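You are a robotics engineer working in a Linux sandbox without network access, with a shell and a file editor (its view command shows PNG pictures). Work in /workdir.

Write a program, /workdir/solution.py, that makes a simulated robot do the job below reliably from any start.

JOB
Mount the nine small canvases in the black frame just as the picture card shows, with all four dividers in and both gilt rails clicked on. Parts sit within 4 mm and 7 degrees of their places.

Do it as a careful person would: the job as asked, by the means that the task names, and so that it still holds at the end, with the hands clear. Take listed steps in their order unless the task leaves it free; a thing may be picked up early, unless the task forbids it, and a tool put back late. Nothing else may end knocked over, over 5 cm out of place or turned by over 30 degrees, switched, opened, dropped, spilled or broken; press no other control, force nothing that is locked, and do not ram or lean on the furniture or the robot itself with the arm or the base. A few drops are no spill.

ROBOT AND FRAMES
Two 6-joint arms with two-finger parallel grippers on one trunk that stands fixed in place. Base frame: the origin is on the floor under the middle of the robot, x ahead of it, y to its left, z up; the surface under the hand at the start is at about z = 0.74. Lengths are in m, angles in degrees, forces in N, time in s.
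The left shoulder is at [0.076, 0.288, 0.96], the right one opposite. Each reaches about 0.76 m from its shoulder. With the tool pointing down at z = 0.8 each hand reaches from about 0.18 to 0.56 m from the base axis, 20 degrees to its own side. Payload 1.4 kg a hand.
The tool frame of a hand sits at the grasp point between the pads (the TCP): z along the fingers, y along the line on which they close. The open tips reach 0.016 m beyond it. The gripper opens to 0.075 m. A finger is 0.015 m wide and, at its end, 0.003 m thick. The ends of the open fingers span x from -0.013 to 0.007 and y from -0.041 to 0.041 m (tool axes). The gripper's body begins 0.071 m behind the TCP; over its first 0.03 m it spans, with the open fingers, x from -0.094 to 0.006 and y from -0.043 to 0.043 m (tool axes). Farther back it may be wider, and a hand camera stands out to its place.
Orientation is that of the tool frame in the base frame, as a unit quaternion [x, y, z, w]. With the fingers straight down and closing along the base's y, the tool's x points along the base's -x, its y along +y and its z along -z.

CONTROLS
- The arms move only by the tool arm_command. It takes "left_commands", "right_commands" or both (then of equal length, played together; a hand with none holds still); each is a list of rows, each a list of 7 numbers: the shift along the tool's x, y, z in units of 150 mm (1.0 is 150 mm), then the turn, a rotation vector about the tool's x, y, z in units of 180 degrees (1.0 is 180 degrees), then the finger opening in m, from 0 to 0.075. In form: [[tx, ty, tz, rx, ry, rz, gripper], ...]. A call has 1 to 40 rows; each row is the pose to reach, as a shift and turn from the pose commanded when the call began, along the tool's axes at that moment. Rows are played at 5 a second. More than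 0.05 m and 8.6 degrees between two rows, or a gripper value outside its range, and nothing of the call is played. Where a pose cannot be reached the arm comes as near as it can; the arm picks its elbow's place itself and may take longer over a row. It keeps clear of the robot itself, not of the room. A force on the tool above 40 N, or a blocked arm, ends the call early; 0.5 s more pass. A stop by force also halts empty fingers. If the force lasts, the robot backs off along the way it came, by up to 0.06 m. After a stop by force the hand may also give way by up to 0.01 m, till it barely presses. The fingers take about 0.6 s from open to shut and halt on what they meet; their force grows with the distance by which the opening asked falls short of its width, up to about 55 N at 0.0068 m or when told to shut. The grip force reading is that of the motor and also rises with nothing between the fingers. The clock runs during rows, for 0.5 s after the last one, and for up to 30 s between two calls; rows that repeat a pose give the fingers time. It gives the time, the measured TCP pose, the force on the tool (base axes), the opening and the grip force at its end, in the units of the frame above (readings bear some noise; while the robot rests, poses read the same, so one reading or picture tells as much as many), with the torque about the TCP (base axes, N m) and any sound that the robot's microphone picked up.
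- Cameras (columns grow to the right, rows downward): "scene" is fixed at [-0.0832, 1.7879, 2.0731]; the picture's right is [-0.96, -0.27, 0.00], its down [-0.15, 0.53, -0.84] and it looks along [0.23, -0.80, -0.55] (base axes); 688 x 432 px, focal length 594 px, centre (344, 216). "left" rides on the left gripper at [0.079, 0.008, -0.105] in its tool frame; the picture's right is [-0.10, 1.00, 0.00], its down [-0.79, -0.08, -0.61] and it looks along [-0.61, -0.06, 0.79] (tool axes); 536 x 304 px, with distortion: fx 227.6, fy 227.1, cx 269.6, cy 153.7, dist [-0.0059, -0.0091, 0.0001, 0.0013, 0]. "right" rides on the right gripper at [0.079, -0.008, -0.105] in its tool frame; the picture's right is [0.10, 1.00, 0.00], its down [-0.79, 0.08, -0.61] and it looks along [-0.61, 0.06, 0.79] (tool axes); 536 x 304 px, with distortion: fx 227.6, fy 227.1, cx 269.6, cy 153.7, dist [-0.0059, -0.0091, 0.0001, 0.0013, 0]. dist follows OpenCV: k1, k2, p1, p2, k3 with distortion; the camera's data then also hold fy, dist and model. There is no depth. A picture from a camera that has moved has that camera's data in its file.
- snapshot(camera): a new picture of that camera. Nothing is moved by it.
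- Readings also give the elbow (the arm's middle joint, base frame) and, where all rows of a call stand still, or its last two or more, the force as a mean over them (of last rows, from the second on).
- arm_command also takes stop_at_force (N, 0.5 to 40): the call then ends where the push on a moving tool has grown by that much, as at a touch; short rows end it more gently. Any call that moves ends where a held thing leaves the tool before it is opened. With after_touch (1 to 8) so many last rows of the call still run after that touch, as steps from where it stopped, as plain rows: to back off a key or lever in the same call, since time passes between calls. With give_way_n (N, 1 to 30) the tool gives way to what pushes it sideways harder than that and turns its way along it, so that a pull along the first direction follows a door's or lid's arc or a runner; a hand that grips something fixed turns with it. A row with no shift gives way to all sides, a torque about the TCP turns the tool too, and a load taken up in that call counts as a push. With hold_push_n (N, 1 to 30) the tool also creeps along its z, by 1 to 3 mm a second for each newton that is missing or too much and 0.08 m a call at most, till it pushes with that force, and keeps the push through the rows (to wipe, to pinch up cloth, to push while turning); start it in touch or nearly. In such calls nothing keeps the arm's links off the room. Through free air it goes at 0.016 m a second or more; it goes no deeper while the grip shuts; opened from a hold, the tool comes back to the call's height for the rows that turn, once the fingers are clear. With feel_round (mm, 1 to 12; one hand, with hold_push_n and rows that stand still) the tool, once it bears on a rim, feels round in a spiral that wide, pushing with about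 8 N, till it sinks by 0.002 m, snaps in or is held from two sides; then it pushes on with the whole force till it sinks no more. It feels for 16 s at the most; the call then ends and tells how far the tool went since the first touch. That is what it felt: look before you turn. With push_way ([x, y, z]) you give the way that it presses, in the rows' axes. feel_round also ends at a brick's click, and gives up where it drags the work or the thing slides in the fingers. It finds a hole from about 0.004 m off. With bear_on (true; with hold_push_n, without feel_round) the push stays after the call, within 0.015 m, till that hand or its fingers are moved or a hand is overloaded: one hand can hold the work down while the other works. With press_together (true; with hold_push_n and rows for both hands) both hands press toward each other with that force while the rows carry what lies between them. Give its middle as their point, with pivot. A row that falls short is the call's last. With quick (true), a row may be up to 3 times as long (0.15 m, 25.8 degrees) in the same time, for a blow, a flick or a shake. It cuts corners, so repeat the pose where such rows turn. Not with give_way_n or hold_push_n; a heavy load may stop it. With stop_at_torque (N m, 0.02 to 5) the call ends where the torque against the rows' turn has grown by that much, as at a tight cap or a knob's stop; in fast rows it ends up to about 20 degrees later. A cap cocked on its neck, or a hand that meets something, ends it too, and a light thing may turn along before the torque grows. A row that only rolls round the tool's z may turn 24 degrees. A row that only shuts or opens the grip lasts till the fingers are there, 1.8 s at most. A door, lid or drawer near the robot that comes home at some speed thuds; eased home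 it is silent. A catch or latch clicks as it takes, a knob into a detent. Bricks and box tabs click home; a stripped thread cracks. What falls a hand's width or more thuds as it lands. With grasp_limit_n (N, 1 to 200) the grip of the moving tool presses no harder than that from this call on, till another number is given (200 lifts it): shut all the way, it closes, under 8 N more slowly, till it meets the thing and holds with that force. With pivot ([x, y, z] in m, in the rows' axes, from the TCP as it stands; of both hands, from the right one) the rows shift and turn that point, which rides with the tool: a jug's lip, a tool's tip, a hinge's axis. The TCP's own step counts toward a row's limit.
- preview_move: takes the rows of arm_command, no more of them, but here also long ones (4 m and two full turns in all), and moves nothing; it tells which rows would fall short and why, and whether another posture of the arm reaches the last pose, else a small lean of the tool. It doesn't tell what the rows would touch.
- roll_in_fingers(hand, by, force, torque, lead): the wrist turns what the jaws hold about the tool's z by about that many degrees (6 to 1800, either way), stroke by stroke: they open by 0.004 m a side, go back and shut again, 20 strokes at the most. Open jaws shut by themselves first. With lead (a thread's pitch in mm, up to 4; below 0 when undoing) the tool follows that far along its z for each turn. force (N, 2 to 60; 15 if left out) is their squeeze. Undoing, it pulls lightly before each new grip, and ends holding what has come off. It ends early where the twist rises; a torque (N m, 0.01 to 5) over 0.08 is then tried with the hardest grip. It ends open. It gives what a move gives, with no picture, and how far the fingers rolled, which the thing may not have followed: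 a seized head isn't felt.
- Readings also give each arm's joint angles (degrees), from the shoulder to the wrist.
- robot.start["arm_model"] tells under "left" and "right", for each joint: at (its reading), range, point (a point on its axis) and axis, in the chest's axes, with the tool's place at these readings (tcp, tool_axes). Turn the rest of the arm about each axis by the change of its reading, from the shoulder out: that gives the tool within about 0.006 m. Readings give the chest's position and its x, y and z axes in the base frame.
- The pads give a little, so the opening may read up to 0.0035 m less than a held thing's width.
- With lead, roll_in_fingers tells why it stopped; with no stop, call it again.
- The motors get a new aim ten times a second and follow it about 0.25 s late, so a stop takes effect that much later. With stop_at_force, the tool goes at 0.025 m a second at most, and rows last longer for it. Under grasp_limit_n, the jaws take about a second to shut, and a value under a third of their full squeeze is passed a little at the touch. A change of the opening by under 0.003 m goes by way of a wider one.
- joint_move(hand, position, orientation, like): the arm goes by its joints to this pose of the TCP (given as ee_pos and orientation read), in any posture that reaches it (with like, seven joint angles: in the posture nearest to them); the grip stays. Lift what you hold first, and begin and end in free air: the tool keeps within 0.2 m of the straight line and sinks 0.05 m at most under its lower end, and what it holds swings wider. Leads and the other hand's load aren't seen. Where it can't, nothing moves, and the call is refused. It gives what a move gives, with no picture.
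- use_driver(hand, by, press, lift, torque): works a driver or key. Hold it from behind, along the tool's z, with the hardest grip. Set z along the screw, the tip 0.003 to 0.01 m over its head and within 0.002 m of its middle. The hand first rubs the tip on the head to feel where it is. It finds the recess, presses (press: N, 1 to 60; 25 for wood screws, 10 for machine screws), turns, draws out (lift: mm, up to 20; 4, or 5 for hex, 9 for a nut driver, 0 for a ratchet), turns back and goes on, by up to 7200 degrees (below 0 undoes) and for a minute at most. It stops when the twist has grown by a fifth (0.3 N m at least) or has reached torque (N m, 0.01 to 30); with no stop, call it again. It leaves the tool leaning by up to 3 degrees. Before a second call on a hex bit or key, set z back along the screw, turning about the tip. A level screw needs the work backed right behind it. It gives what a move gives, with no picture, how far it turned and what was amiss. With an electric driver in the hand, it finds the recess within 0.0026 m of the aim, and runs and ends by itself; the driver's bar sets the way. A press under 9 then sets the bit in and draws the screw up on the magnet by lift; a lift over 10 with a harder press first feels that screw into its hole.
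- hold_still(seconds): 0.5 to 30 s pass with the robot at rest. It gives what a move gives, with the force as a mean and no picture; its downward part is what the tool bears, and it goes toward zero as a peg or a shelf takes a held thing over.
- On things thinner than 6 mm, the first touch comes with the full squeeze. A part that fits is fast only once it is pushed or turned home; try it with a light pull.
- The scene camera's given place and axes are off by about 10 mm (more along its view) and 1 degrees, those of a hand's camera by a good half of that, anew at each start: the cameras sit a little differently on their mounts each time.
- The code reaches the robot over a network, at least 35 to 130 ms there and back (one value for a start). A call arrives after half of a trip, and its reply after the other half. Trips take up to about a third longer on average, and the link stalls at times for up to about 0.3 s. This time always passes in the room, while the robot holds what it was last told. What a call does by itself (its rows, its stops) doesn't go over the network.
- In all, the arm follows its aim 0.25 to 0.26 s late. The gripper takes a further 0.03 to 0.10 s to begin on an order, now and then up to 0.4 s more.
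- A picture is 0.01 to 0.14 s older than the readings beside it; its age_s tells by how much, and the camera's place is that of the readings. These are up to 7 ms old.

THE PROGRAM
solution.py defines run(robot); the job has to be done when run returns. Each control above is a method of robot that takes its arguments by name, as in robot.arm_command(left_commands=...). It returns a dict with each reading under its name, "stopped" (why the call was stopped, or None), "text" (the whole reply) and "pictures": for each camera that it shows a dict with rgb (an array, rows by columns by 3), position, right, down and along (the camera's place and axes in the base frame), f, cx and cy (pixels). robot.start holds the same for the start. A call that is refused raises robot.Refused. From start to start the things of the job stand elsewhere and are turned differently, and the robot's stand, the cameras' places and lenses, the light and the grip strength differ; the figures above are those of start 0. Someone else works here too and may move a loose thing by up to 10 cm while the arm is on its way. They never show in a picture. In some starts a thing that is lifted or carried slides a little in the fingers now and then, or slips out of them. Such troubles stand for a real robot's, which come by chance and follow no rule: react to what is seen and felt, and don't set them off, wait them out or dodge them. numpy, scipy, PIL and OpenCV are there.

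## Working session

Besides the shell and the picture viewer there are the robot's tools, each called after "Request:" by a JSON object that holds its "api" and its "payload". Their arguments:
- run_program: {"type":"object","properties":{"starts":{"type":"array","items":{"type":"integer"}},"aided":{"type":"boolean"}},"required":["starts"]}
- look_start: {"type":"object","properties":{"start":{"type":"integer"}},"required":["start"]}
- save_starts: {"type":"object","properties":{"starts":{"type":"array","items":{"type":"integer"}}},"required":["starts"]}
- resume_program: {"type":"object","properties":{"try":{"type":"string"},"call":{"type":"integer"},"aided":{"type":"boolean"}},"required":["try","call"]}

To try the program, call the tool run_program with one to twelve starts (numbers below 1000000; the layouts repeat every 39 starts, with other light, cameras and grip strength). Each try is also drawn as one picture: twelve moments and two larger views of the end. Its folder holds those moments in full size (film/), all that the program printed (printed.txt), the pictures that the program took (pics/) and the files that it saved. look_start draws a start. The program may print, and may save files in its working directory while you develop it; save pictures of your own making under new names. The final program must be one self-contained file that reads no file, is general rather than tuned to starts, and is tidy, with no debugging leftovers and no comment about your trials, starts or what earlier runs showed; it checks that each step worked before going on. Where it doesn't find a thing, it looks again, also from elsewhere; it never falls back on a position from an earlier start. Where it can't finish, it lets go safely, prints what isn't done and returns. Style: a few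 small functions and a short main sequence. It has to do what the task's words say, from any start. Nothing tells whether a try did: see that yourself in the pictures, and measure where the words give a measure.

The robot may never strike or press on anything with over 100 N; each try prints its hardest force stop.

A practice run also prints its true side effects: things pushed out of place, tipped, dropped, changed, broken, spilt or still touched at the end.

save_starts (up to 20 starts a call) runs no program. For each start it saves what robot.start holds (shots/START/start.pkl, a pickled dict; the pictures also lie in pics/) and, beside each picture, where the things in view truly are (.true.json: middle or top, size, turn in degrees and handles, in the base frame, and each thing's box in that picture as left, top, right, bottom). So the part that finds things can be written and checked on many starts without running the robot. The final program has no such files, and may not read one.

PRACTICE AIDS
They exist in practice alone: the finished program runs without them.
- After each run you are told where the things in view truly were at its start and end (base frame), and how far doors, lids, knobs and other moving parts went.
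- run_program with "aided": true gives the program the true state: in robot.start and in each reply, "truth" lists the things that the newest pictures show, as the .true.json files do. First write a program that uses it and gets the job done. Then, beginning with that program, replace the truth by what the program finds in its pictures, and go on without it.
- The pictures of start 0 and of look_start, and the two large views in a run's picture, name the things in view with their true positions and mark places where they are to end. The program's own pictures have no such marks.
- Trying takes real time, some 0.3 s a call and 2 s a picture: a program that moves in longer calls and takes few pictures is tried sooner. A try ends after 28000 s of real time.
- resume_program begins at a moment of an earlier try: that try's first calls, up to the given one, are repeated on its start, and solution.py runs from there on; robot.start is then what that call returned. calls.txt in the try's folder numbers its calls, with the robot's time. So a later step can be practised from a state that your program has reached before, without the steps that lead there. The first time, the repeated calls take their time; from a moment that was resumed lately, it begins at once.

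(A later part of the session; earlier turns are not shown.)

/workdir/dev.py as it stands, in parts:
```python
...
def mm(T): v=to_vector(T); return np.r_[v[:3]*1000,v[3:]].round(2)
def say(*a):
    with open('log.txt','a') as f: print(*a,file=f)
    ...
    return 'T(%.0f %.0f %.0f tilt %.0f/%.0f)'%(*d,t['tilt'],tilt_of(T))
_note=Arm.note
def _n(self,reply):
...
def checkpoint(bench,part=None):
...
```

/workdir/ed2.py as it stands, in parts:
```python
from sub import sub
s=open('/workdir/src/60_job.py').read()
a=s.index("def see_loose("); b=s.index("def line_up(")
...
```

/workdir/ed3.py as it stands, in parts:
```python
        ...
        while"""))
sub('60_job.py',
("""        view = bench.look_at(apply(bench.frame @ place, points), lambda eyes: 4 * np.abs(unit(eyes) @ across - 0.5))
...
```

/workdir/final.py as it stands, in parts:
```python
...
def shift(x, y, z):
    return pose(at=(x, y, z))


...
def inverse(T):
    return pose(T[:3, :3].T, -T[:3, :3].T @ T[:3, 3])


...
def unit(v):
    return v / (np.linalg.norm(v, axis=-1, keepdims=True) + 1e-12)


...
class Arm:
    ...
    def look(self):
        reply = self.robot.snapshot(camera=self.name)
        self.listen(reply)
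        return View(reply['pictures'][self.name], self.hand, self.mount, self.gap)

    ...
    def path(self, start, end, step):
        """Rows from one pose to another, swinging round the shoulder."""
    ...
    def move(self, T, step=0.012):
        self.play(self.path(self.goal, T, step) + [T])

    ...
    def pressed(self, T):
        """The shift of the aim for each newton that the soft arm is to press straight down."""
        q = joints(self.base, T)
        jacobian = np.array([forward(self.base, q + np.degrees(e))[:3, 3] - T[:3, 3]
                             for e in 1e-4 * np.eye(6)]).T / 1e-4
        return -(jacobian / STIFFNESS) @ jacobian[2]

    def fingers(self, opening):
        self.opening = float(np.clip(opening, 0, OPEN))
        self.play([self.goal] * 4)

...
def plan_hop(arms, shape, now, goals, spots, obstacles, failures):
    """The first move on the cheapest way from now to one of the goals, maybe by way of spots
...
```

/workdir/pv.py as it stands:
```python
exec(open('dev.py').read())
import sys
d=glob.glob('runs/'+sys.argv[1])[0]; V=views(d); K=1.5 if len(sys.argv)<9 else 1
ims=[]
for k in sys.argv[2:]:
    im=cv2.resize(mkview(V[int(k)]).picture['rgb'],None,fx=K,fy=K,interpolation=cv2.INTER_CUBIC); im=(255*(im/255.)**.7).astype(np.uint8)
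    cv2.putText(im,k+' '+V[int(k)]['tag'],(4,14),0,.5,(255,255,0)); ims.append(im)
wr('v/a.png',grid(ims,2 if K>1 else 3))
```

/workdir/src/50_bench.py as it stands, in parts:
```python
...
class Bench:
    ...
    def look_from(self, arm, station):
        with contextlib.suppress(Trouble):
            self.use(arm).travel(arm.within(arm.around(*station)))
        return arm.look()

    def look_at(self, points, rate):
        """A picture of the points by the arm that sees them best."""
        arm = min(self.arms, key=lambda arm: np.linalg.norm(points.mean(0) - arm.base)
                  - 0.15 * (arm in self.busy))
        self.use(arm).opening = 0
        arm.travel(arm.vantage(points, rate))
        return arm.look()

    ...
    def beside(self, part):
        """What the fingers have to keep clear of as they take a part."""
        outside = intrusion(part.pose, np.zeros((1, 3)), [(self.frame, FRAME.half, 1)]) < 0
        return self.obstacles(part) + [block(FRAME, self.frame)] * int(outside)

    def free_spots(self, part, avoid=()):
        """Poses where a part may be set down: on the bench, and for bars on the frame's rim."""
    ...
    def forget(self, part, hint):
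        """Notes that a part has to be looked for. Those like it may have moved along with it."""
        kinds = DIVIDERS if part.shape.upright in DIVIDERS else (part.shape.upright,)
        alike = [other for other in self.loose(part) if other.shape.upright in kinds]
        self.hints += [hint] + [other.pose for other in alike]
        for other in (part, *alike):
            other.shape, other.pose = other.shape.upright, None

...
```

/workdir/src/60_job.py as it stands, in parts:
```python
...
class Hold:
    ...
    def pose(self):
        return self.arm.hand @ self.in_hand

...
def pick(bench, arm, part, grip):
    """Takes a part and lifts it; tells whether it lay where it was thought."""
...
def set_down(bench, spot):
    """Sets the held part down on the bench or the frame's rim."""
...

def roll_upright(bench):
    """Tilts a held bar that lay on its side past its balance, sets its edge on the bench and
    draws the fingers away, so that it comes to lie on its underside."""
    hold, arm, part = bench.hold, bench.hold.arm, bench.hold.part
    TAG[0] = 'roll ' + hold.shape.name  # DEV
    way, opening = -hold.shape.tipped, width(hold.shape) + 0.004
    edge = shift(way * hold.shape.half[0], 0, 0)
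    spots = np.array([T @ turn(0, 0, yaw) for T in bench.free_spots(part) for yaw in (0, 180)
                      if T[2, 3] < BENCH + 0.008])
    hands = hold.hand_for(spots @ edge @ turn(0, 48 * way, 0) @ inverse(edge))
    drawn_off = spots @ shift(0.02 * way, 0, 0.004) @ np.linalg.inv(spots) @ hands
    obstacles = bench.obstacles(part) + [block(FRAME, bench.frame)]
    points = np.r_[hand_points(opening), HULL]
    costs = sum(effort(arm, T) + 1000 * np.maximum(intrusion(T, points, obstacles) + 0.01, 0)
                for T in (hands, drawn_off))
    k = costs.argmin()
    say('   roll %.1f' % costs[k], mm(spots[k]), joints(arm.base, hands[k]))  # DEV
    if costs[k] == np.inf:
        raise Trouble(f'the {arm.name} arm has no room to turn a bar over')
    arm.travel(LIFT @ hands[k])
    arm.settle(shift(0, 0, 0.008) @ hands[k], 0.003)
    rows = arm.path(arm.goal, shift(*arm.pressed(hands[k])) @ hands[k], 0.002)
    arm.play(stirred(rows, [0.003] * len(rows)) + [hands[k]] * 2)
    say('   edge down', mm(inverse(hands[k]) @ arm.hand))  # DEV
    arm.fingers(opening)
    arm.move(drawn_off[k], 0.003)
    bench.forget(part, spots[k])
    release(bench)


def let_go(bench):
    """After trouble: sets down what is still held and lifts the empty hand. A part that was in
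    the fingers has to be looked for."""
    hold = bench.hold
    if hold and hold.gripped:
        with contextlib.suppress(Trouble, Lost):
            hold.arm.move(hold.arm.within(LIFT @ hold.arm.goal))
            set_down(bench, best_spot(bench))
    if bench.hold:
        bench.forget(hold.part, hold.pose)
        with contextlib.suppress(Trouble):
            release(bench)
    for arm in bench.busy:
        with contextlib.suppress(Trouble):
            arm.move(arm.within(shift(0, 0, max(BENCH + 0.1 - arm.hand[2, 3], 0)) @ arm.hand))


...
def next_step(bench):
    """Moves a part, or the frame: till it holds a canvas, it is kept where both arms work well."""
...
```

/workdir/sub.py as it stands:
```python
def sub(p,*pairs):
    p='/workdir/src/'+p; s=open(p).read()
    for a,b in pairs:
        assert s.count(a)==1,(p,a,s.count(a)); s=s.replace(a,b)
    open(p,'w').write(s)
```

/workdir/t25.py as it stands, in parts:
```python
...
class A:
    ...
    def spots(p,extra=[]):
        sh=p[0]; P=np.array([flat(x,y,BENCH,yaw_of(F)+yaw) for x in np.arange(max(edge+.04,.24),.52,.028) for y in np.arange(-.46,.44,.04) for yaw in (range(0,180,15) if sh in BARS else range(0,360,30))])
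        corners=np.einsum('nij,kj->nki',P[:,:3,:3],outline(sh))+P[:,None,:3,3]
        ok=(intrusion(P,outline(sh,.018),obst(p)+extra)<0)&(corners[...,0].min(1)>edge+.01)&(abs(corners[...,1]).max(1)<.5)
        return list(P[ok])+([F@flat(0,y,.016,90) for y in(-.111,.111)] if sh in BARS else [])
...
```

View /workdir/v/a.png

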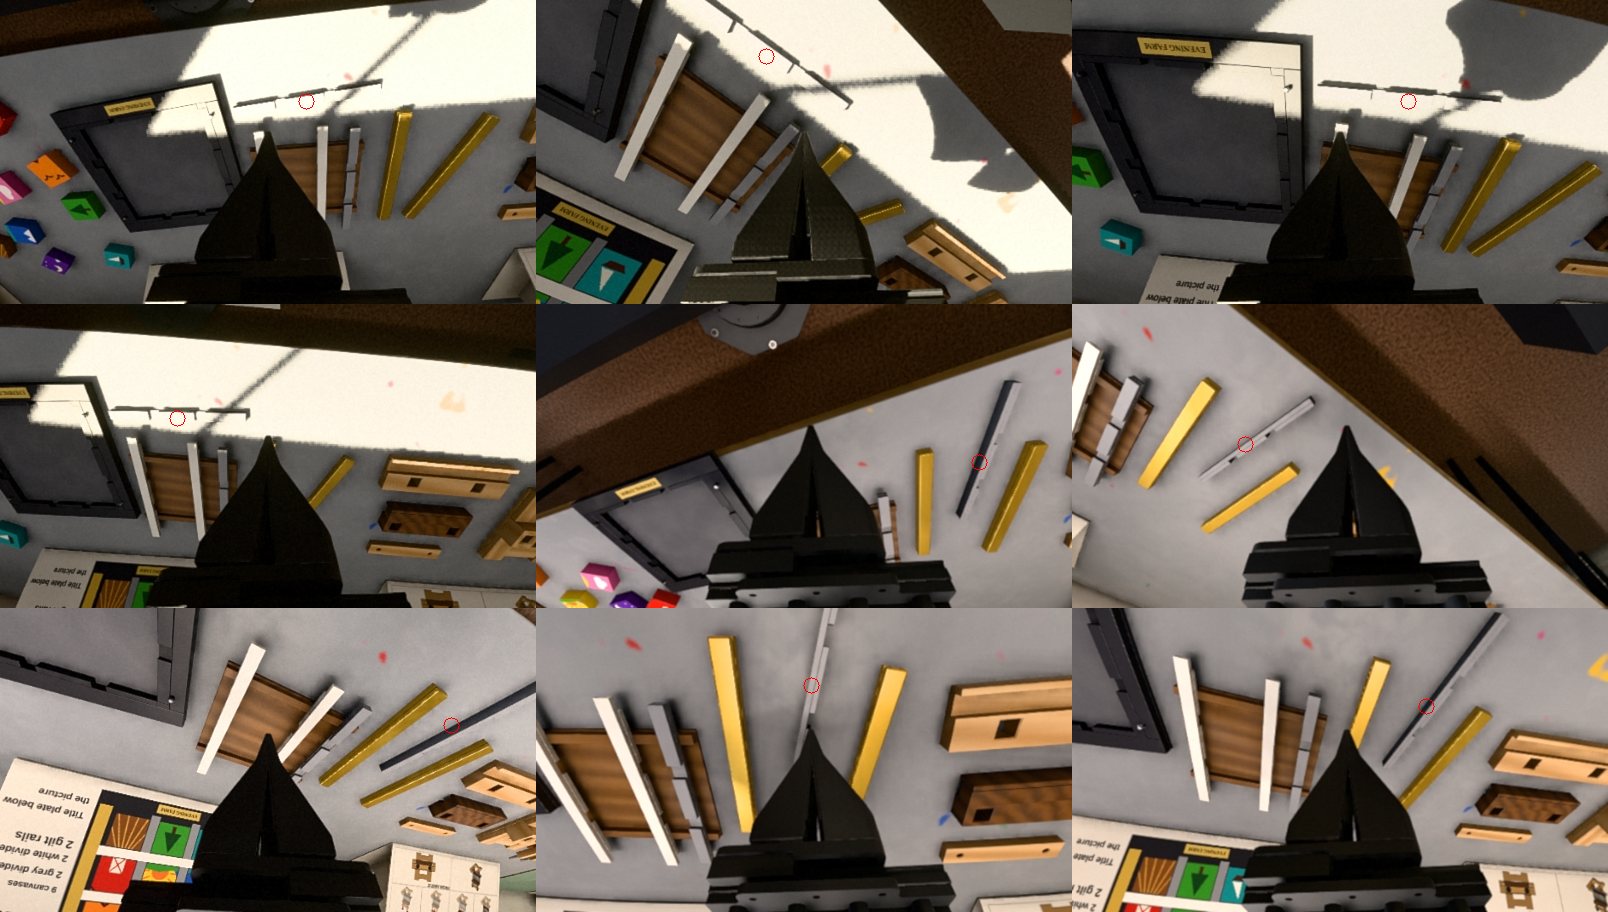

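```bash
cd /workdir && python3 - <<'E'
from sub import sub
sub('60_job.py',
("    arm.fingers(opening)\n    arm.move(drawn_off[k], 0.003)\n","    peek(arm, hold)  # DEV\n    arm.fingers(opening)\n    peek(arm, hold)  # DEV\n    arm.move(drawn_off[k], 0.003)\n    say('   drawn', mm(inverse(spots[k]) @ arm.hand @ inverse(hands[k]) @ spots[k]))  # DEV\n    peek(arm, hold)  # DEV\n"),
("    rows = arm.path(arm.goal, shift(*arm.pressed(hands[k])) @ hands[k], 0.002)\n","    peek(arm, hold)  # DEV\n    rows = arm.path(arm.goal, shift(*arm.pressed(hands[k])) @ hands[k], 0.002)\n"))
d=open('dev.py').read()
d=d.replace("_note=Arm.note","""def peek(arm,hold):
    v=arm.look(); nm={SHORT:'short divider',LONG:'long divider'}.get(hold.shape.upright,hold.shape.upright.name)
    ts=[t for t in v.truth or [] if t['name']==nm]
    if ts:
        t=min(ts,key=lambda t:np.linalg.norm(t['centre']-hold.pose[:3,3])); say('    peek',v.n,np.round(np.array(t['centre'])*1000),np.round(np.array(t['foot_top_z'])*1000),'tilt',t['tilt'],'gap %.1f'%(arm.gap*1000),arm.reply[arm.name+'_contact_force'])
_note=Arm.note""",1)
open('dev.py','w').write(d)
E
cat > solution.py <<'E'
exec(open('/workdir/dev.py').read())
RESUME[0]='041_start120/state_181.pkl'
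def assemble(b):
    next_step(b); b.right.look()
E
```

```text
(no output)
```

Request:
{"api": "resume_program", "payload": {"try": "041_start120", "call": 181, "aided": true}}

```text
start 120: the program ran to its end; ended at 492 s after 29 calls; force stops 0; side effects: none; picture: runs/042_start120/film.png
truly, at the start (base frame, m): floater frame middle [0.538, -0.135, 0.751], turned -90.0 degrees; short divider middle [0.518, 0.161, 0.757], turned -96.0 degrees; long divider middle [0.513, 0.117, 0.757], turned -96.0 degrees; short divider middle [0.509, 0.073, 0.757], turned -96.0 degrees; long divider middle [0.505, 0.029, 0.757], turned -96.0 degrees; moon canvas middle [0.542, -0.386, 0.751], turned 94.0 degrees; cloud canvas middle [0.448, -0.37, 0.751], turned -33.0 degrees; bird canvas middle [0.395, -0.524, 0.751], turned 69.0 degrees; mountain canvas middle [0.718, -0.571, 0.751], turned -134.0 degrees; sun canvas middle [0.503, -0.494, 0.751], turned -105.0 degrees; barn canvas middle [0.56, -0.309, 0.751], turned 125.0 degrees; lake canvas middle [0.602, -0.47, 0.751], turned -1.0 degrees; tree canvas middle [0.752, -0.354, 0.751], turned -67.0 degrees; field canvas middle [0.795, -0.458, 0.751], turned -36.0 degrees; gilt rail middle [0.476, 0.223, 0.747], turned -96.0 degrees; gilt rail middle [0.509, 0.341, 0.747], turned -104.0 degrees
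truly, at the end (base frame, m): floater frame middle [0.408, -0.139, 0.751], turned -90.0 degrees; short divider middle [0.517, 0.161, 0.757], turned -96.0 degrees; long divider middle [0.513, 0.117, 0.757], turned -96.0 degrees; short divider middle [0.415, 0.299, 0.745], turned -104.0 degrees; long divider middle [0.504, 0.03, 0.757], turned -96.0 degrees; moon canvas middle [0.542, -0.386, 0.751], turned 94.0 degrees; cloud canvas middle [0.448, -0.37, 0.751], turned -33.0 degrees; bird canvas middle [0.395, -0.524, 0.751], turned 69.0 degrees; mountain canvas middle [0.718, -0.571, 0.751], turned -134.0 degrees; sun canvas middle [0.503, -0.494, 0.751], turned -105.0 degrees; barn canvas middle [0.56, -0.309, 0.751], turned 125.0 degrees; lake canvas middle [0.602, -0.47, 0.751], turned -1.0 degrees; tree canvas middle [0.752, -0.354, 0.751], turned -67.0 degrees; field canvas middle [0.795, -0.458, 0.751], turned -36.0 degrees; gilt rail middle [0.476, 0.223, 0.747], turned -96.0 degrees; gilt rail middle [0.509, 0.341, 0.747], turned -104.0 degrees
Not mounted: grey divider, white divider, grey divider, white divider, moon canvas, cloud canvas, bird canvas, mountain canvas, sun canvas, barn canvas, lake canvas, tree canvas, field canvas, gilt rail, gilt rail. Rails clicked on: 0.
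```

```bash
cd /workdir && cut -c1-170 runs/042_start120/log.txt | grep -v settle; python3 pv.py 042_start120 3 4 5 6 7 2 2 2 2
```

```text
CHECKPOINT 181 tipped grey divider
416 PLAN tipped grey divider 6.4 right side -90 lean 8 [479.   0. 741.  90.] [ 335. -380.  740.    0.] False 
    loose 0.92 [ 1.78 -3.92  0.01  0.08 -0.42 -0.8 ] ends 0.82 T(-4 5 -1 tilt 90/0) n 0
    at 0.76 [ 0.83  1.76 -0.24  0.58  0.05 -1.12] T(-4 5 -1 tilt 90/0) n 1
    gap 9.0
    held 0.64 [ 0.46 -0.61 -0.02  0.12  0.01 -0.42] T(-6 -3 -11 tilt 91/0) n 2
   roll 18.7 [419.   300.   740.     0.     0.    75.36] [ 58.65  72.21  60.41  -0.91   4.43 -78.43]
    peek 3 [414. 297. 752.] [740. 763.] tilt 43 gap 8.7 [-0.6, -0.5, 1.9]
   edge down [-1.72 10.6  -3.36 -0.98 -0.53 -0.44]
    peek 4 [415. 298. 750.] [740. 759.] tilt 43 gap 8.7 [-2.7, -2.2, 2.7]
    peek 5 [415. 299. 745.] [740. 750.] tilt 0 gap 13.6 [-1.5, -2.6, 2.9]
   drawn [-14.46   2.81   6.7    0.67  -0.57  -0.22]
    peek 6 [415. 299. 745.] [740. 750.] tilt 0 gap 13.6 [1.2, 3.2, -0.5]
END cpu 1 calls 210
```

View /workdir/v/a.png

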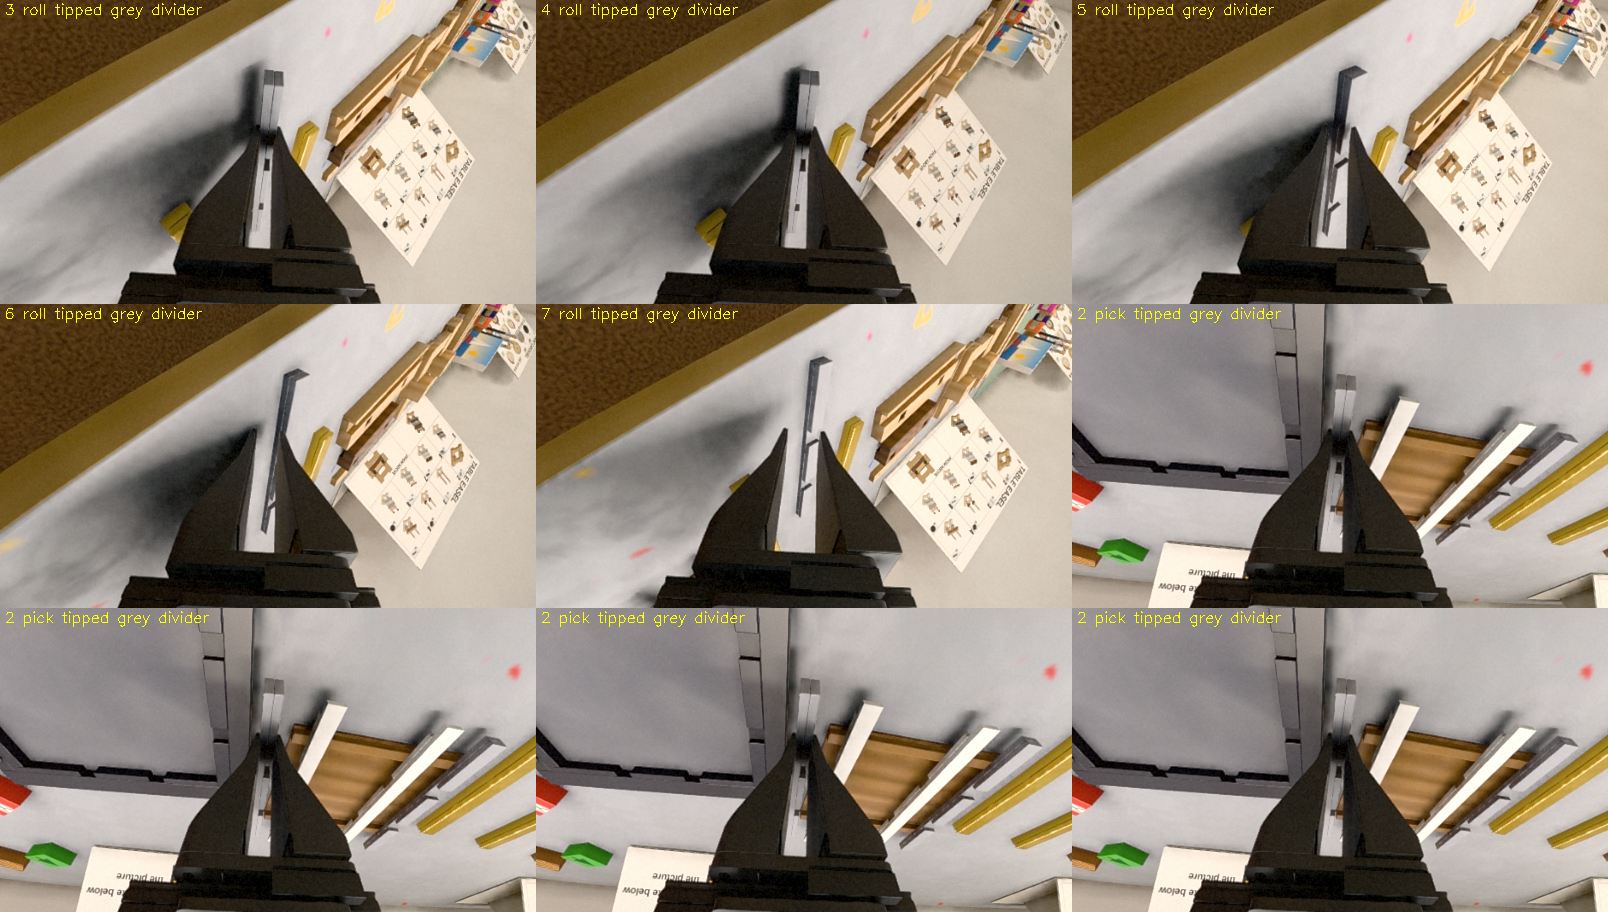

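```bash
cd /workdir && sed -i '/^ *peek(arm, hold)  # DEV$/d' src/60_job.py && sed -i 's/shift(0.02 \* way, 0, 0.004)/shift(0.035 * way, 0, 0.004)/' src/60_job.py && cat > solution.py <<'E'
exec(open('/workdir/dev.py').read())
src=open('/workdir/src/60_job.py').read(); src=src[src.index('def roll_upright'):src.index('def let_go')]
exec(src.replace('roll_upright','tip_over').replace('48 * way','62 * way').replace('-hold.shape.tipped','WAY[0]').replace('bench.forget(part, spots[k])','SPOT.append(spots[k])').replace('edge @ turn','shift(0,0,0.004) @ edge @ turn'))
WAY=[1]; SPOT=[]
def assemble(b):
    greys=[p for p in b.parts if p.shape is SHORT]; rail=[p for p in b.parts if p.shape is RAIL]
    for p,tip in ((rail[0],1),(greys[0],1),(greys[1],0)):
        try:
            cost,arm,grip,target,final=plan_hop(b.arms,p.shape,p.pose,[T for T in b.free_spots(p) if T[2,3]<BENCH+.005],[],b.beside(p),0)
            if not pick(b,arm,p,grip): continue
            if tip:
                tip_over(b); p.pose=SPOT[-1]
            else: set_down(b,target); SPOT.append(target)
        except Trouble as e: say('TROUBLE',e); let_go(b)
    checkpoint(b)
    TAG[0]='close'
    for T in SPOT:
        ways=[]
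        for k in range(3):
            size=.1; square=np.array([(x,y,0) for x in(-1,1) for y in(-1,1)])
            v=b.look_at(np.r_[size*square,.03*square,.01*square]+(*T[:2,3],BENCH+.01),lambda eyes: sum(3*(unit(eyes)@way>.94) for way in ways)); ways.append(unit(v.camera[:3,3]-T[:3,3]))
    TAG[0]='tour'
    for arm in b.arms:
        for st in SURVEY[:4]+CLOSER[::2]: b.look_from(arm,st)
E
```

```text
(no output)
```

Request:
{"api": "run_program", "payload": {"starts": [0,2,4,10,12,22], "aided": true}}

```text
start 0: the program ran to its end; ended at 337 s after 176 calls; force stops 0; side effects: none; picture: runs/043_start0/film.png
truly, at the start (base frame, m): floater frame middle [0.464, -0.027, 0.751], turned -89.0 degrees; short divider middle [0.474, 0.272, 0.757], turned -90.0 degrees; long divider middle [0.474, 0.228, 0.757], turned -90.0 degrees; short divider middle [0.474, 0.184, 0.757], turned -90.0 degrees; long divider middle [0.474, 0.14, 0.757], turned -90.0 degrees; moon canvas middle [0.566, -0.335, 0.751], turned 4.0 degrees; cloud canvas middle [0.334, -0.335, 0.751], turned -126.0 degrees; bird canvas middle [0.547, -0.226, 0.751], turned 84.0 degrees; mountain canvas middle [0.694, -0.394, 0.751], turned -90.0 degrees; sun canvas middle [0.359, -0.222, 0.751], turned -156.0 degrees; lake canvas middle [0.597, -0.46, 0.751], turned -175.0 degrees; tree canvas middle [0.46, -0.473, 0.751], turned -71.0 degrees; field canvas middle [0.446, -0.248, 0.751], turned 35.0 degrees; gilt rail middle [0.385, 0.329, 0.747], turned -87.0 degrees; gilt rail middle [0.591, 0.388, 0.747], turned -136.0 degrees; rimmed roller middle [0.46, -0.61, 0.767], turned -90.0 degrees
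truly, at the end (base frame, m): floater frame middle [0.464, -0.027, 0.751], turned -89.0 degrees; short divider middle [0.381, -0.399, 0.747], turned 118.0 degrees; long divider middle [0.471, 0.228, 0.757], turned -90.0 degrees; short divider middle [0.468, 0.186, 0.757], turned -89.0 degrees; long divider middle [0.471, 0.14, 0.757], turned -90.0 degrees; moon canvas middle [0.566, -0.335, 0.751], turned 4.0 degrees; cloud canvas middle [0.314, -0.296, 0.751], turned -128.0 degrees; bird canvas middle [0.547, -0.226, 0.751], turned 84.0 degrees; mountain canvas middle [0.694, -0.394, 0.751], turned -90.0 degrees; lake canvas middle [0.597, -0.46, 0.751], turned -175.0 degrees; tree canvas middle [0.46, -0.473, 0.751], turned -71.0 degrees; field canvas middle [0.446, -0.248, 0.751], turned 35.0 degrees; gilt rail middle [0.385, 0.329, 0.747], turned -87.0 degrees; gilt rail middle [0.48, 0.413, 0.747], turned -73.0 degrees; canvas ledge middle [0.409, 0.61, 0.749], turned -90.0 degrees; rimmed roller middle [0.46, -0.61, 0.767], turned -90.0 degrees
Not mounted: grey divider, white divider, grey divider, white divider, moon canvas, cloud canvas, bird canvas, mountain canvas, sun canvas, barn canvas, lake canvas, tree canvas, field canvas, gilt rail, gilt rail. Rails clicked on: 0.

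start 2: the program ran to its end; ended at 374 s after 185 calls; force stops 0; side effects: none; picture: runs/043_start2/film.png
truly, at the start (base frame, m): floater frame middle [0.469, 0.017, 0.751], turned -92.0 degrees; short divider middle [0.483, 0.318, 0.757], turned -95.0 degrees; long divider middle [0.48, 0.274, 0.757], turned -95.0 degrees; short divider middle [0.476, 0.23, 0.757], turned -95.0 degrees; long divider middle [0.473, 0.186, 0.757], turned -95.0 degrees; moon canvas middle [0.499, -0.428, 0.751], turned 99.0 degrees; cloud canvas middle [0.472, -0.346, 0.751], turned 70.0 degrees; bird canvas middle [0.451, -0.189, 0.751], turned -60.0 degrees; mountain canvas middle [0.342, -0.295, 0.751], turned 65.0 degrees; sun canvas middle [0.371, -0.392, 0.751], turned 100.0 degrees; barn canvas middle [0.332, -0.195, 0.751], turned -4.0 degrees; lake canvas middle [0.705, -0.271, 0.751], turned -179.0 degrees; tree canvas middle [0.557, -0.156, 0.751], turned 2.0 degrees; field canvas middle [0.646, -0.376, 0.751], turned -2.0 degrees; gilt rail middle [0.427, 0.381, 0.747], turned -92.0 degrees; gilt rail middle [0.5, 0.483, 0.747], turned -87.0 degrees
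truly, at the end (base frame, m): floater frame middle [0.469, 0.02, 0.751], turned -92.0 degrees; short divider middle [0.515, -0.269, 0.745], turned 119.0 degrees; long divider middle [0.477, 0.274, 0.757], turned -94.0 degrees; short divider middle [0.308, 0.181, 0.745], turned -15.0 degrees; long divider middle [0.471, 0.186, 0.757], turned -94.0 degrees; moon canvas middle [0.499, -0.428, 0.751], turned 99.0 degrees; cloud canvas middle [0.472, -0.346, 0.751], turned 70.0 degrees; bird canvas middle [0.43, -0.166, 0.751], turned -58.0 degrees; mountain canvas middle [0.342, -0.295, 0.751], turned 65.0 degrees; sun canvas middle [0.371, -0.392, 0.751], turned 100.0 degrees; barn canvas middle [0.332, -0.195, 0.751], turned -4.0 degrees; lake canvas middle [0.705, -0.271, 0.751], turned -179.0 degrees; tree canvas middle [0.536, -0.13, 0.751], turned -2.0 degrees; field canvas middle [0.646, -0.376, 0.751], turned -2.0 degrees; gilt rail middle [0.393, 0.378, 0.747], turned -61.0 degrees; gilt rail middle [0.5, 0.483, 0.747], turned -87.0 degrees
Not mounted: grey divider, white divider, grey divider, white divider, moon canvas, cloud canvas, bird canvas, mountain canvas, sun canvas, barn canvas, lake canvas, tree canvas, field canvas, gilt rail, gilt rail. Rails clicked on: 0.

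start 4: the program ran to its end; ended at 312 s after 162 calls; force stops 0; side effects: none; picture: runs/043_start4/film.png
truly, at the start (base frame, m): floater frame middle [0.428, 0.018, 0.751], turned -94.0 degrees; short divider middle [0.312, 0.332, 0.757], turned -80.0 degrees; long divider middle [0.32, 0.289, 0.757], turned -80.0 degrees; short divider middle [0.328, 0.246, 0.757], turned -80.0 degrees; long divider middle [0.336, 0.202, 0.757], turned -80.0 degrees; moon canvas middle [0.37, -0.335, 0.751], turned 39.0 degrees; cloud canvas middle [0.251, -0.206, 0.751], turned -72.0 degrees; bird canvas middle [0.238, -0.033, 0.751], turned 122.0 degrees; mountain canvas middle [0.458, -0.367, 0.751], turned -39.0 degrees; sun canvas middle [0.359, -0.429, 0.751], turned 110.0 degrees; barn canvas middle [0.247, -0.357, 0.751], turned -155.0 degrees; lake canvas middle [0.636, -0.222, 0.751], turned 142.0 degrees; field canvas middle [0.359, -0.162, 0.751], turned 31.0 degrees; gilt rail middle [0.41, 0.507, 0.747], turned -86.0 degrees; gilt rail middle [0.32, 0.435, 0.747], turned 79.0 degrees; divider rest middle [0.324, 0.267, 0.746], turned -80.0 degrees
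truly, at the end (base frame, m): floater frame middle [0.428, 0.018, 0.751], turned -94.0 degrees; short divider middle [0.499, 0.263, 0.745], turned -155.0 degrees; long divider middle [0.293, 0.282, 0.757], turned -84.0 degrees; short divider middle [0.303, 0.242, 0.757], turned -88.0 degrees; long divider middle [0.298, 0.191, 0.757], turned -82.0 degrees; moon canvas middle [0.37, -0.335, 0.751], turned 39.0 degrees; cloud canvas middle [0.251, -0.206, 0.751], turned -72.0 degrees; bird canvas middle [0.238, -0.033, 0.751], turned 122.0 degrees; mountain canvas middle [0.458, -0.367, 0.751], turned -39.0 degrees; sun canvas middle [0.359, -0.429, 0.751], turned 110.0 degrees; barn canvas middle [0.247, -0.357, 0.751], turned -155.0 degrees; lake canvas middle [0.636, -0.222, 0.751], turned 142.0 degrees; tree canvas middle [0.645, -0.317, 0.751], turned -129.0 degrees; field canvas middle [0.359, -0.162, 0.751], turned 31.0 degrees; gilt rail middle [0.492, -0.256, 0.747], turned -90.0 degrees; gilt rail middle [0.32, 0.435, 0.747], turned 79.0 degrees
Not mounted: grey divider, white divider, grey divider, white divider, moon canvas, cloud canvas, bird canvas, mountain canvas, sun canvas, barn canvas, lake canvas, tree canvas, field canvas, gilt rail, gilt rail. Rails clicked on: 0.

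start 10: the program ran to its end; ended at 321 s after 164 calls; force stops 0; side effects: none; picture: runs/043_start10/film.png
truly, at the start (base frame, m): floater frame middle [0.419, 0.069, 0.751], turned -93.0 degrees; short divider middle [0.43, 0.369, 0.757], turned -91.0 degrees; long divider middle [0.429, 0.325, 0.757], turned -91.0 degrees; short divider middle [0.428, 0.281, 0.757], turned -91.0 degrees; long divider middle [0.427, 0.237, 0.757], turned -91.0 degrees; moon canvas middle [0.238, 0.012, 0.751], turned 81.0 degrees; cloud canvas middle [0.35, -0.35, 0.751], turned 24.0 degrees; bird canvas middle [0.404, -0.153, 0.751], turned 118.0 degrees; mountain canvas middle [0.641, -0.171, 0.751], turned 2.0 degrees; sun canvas middle [0.314, -0.257, 0.751], turned 114.0 degrees; barn canvas middle [0.503, -0.392, 0.751], turned 12.0 degrees; lake canvas middle [0.268, -0.12, 0.751], turned 160.0 degrees; tree canvas middle [0.509, -0.11, 0.751], turned 0.0 degrees; field canvas middle [0.511, -0.288, 0.751], turned -179.0 degrees; gilt rail middle [0.488, 0.477, 0.747], turned 101.0 degrees; gilt rail middle [0.356, 0.554, 0.747], turned -88.0 degrees
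truly, at the end (base frame, m): floater frame middle [0.419, 0.069, 0.751], turned -93.0 degrees; short divider middle [0.269, 0.418, 0.745], turned -64.0 degrees; long divider middle [0.435, 0.302, 0.757], turned -90.0 degrees; short divider middle [0.435, 0.258, 0.757], turned -90.0 degrees; long divider middle [0.435, 0.205, 0.757], turned -91.0 degrees; moon canvas middle [0.238, 0.012, 0.751], turned 81.0 degrees; cloud canvas middle [0.35, -0.35, 0.751], turned 24.0 degrees; mountain canvas middle [0.641, -0.171, 0.751], turned 2.0 degrees; sun canvas middle [0.314, -0.257, 0.751], turned 114.0 degrees; barn canvas middle [0.503, -0.392, 0.751], turned 12.0 degrees; lake canvas middle [0.264, -0.115, 0.751], turned 157.0 degrees; tree canvas middle [0.509, -0.11, 0.751], turned 0.0 degrees; field canvas middle [0.511, -0.288, 0.751], turned -179.0 degrees; gilt rail middle [0.488, 0.477, 0.747], turned 101.0 degrees; gilt rail middle [0.248, -0.261, 0.747], turned -150.0 degrees; rimmed roller middle [0.36, -0.51, 0.767], turned -90.0 degrees
Not mounted: grey divider, white divider, grey divider, white divider, moon canvas, cloud canvas, bird canvas, mountain canvas, sun canvas, barn canvas, lake canvas, tree canvas, field canvas, gilt rail, gilt rail. Rails clicked on: 0.

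start 12: the program ran to its end; ended at 311 s after 171 calls; force stops 0; side effects: none; picture: runs/043_start12/film.png
truly, at the start (base frame, m): floater frame middle [0.452, -0.09, 0.751], turned -95.0 degrees; short divider middle [0.544, 0.242, 0.757], turned -114.0 degrees; long divider middle [0.527, 0.202, 0.757], turned -114.0 degrees; short divider middle [0.509, 0.162, 0.757], turned -114.0 degrees; long divider middle [0.492, 0.121, 0.757], turned -114.0 degrees; moon canvas middle [0.622, -0.341, 0.751], turned 132.0 degrees; cloud canvas middle [0.563, -0.522, 0.751], turned 150.0 degrees; bird canvas middle [0.415, -0.302, 0.751], turned 23.0 degrees; mountain canvas middle [0.698, -0.541, 0.751], turned 53.0 degrees; sun canvas middle [0.631, -0.44, 0.751], turned -83.0 degrees; barn canvas middle [0.518, -0.291, 0.751], turned 6.0 degrees; lake canvas middle [0.702, -0.103, 0.751], turned 32.0 degrees; tree canvas middle [0.373, -0.386, 0.751], turned 158.0 degrees; field canvas middle [0.46, -0.454, 0.751], turned 173.0 degrees; gilt rail middle [0.545, 0.401, 0.747], turned 85.0 degrees; gilt rail middle [0.543, 0.337, 0.747], turned -85.0 degrees
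truly, at the end (base frame, m): floater frame middle [0.452, -0.09, 0.751], turned -95.0 degrees; short divider middle [0.418, 0.062, 0.745], turned -95.0 degrees; long divider middle [0.525, 0.202, 0.757], turned -114.0 degrees; short divider middle [0.36, 0.221, 0.745], turned -20.0 degrees; long divider middle [0.49, 0.122, 0.757], turned -114.0 degrees; moon canvas middle [0.622, -0.341, 0.751], turned 132.0 degrees; cloud canvas middle [0.563, -0.522, 0.751], turned 150.0 degrees; bird canvas middle [0.415, -0.302, 0.751], turned 23.0 degrees; mountain canvas middle [0.698, -0.541, 0.751], turned 53.0 degrees; sun canvas middle [0.631, -0.44, 0.751], turned -83.0 degrees; barn canvas middle [0.518, -0.291, 0.751], turned 6.0 degrees; lake canvas middle [0.702, -0.103, 0.751], turned 32.0 degrees; tree canvas middle [0.373, -0.386, 0.751], turned 158.0 degrees; field canvas middle [0.46, -0.454, 0.751], turned 173.0 degrees; gilt rail middle [0.422, 0.375, 0.747], turned 119.0 degrees; gilt rail middle [0.543, 0.337, 0.747], turned -85.0 degrees
Not mounted: grey divider, white divider, grey divider, white divider, moon canvas, cloud canvas, bird canvas, mountain canvas, sun canvas, barn canvas, lake canvas, tree canvas, field canvas, gilt rail, gilt rail. Rails clicked on: 0.

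start 22: the program ran to its end; ended at 229 s after 136 calls; force stops 0; side effects: none; picture: runs/043_start22/film.png
truly, at the start (base frame, m): floater frame middle [0.407, -0.145, 0.751], turned -91.0 degrees; short divider middle [0.435, 0.161, 0.757], turned -99.0 degrees; long divider middle [0.428, 0.118, 0.757], turned -99.0 degrees; short divider middle [0.421, 0.074, 0.757], turned -99.0 degrees; long divider middle [0.415, 0.031, 0.757], turned -99.0 degrees; moon canvas middle [0.427, -0.32, 0.751], turned 80.0 degrees; cloud canvas middle [0.423, -0.452, 0.751], turned -111.0 degrees; bird canvas middle [0.387, -0.538, 0.751], turned -125.0 degrees; mountain canvas middle [0.598, -0.466, 0.751], turned -165.0 degrees; sun canvas middle [0.234, -0.343, 0.751], turned 112.0 degrees; barn canvas middle [0.339, -0.318, 0.751], turned 65.0 degrees; lake canvas middle [0.588, -0.29, 0.751], turned 4.0 degrees; tree canvas middle [0.239, -0.555, 0.751], turned -133.0 degrees; field canvas middle [0.238, -0.109, 0.751], turned 179.0 degrees; gilt rail middle [0.344, 0.231, 0.747], turned -95.0 degrees; gilt rail middle [0.294, 0.325, 0.747], turned -102.0 degrees
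truly, at the end (base frame, m): floater frame middle [0.407, -0.145, 0.751], turned -91.0 degrees; short divider middle [0.307, 0.239, 0.745], turned 88.0 degrees; long divider middle [0.427, 0.112, 0.757], turned -97.0 degrees; short divider middle [0.421, 0.068, 0.757], turned -97.0 degrees; long divider middle [0.415, 0.025, 0.757], turned -97.0 degrees; moon canvas middle [0.427, -0.32, 0.751], turned 80.0 degrees; cloud canvas middle [0.423, -0.452, 0.751], turned -111.0 degrees; bird canvas middle [0.387, -0.538, 0.751], turned -125.0 degrees; mountain canvas middle [0.598, -0.466, 0.751], turned -165.0 degrees; sun canvas middle [0.234, -0.343, 0.751], turned 112.0 degrees; barn canvas middle [0.339, -0.318, 0.751], turned 65.0 degrees; lake canvas middle [0.588, -0.29, 0.751], turned 4.0 degrees; tree canvas middle [0.239, -0.555, 0.751], turned -133.0 degrees; field canvas middle [0.238, -0.109, 0.751], turned 179.0 degrees; gilt rail middle [0.496, 0.298, 0.747], turned -46.0 degrees; gilt rail middle [0.294, 0.325, 0.747], turned -102.0 degrees
FAILED 
                   ~~~~~~~^^^^^^^^^^^^^^^
  File "/workdir/src/10_base.py", line 58, in carried
    return np.einsum('...ij,kj->...ki', poses[..., :3, :3], points) + poses[..., None, :3, 3]
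                                        ~~~~~^^^^^^^^^^^^^
TypeError: 'NoneType' object is not subscriptable
```

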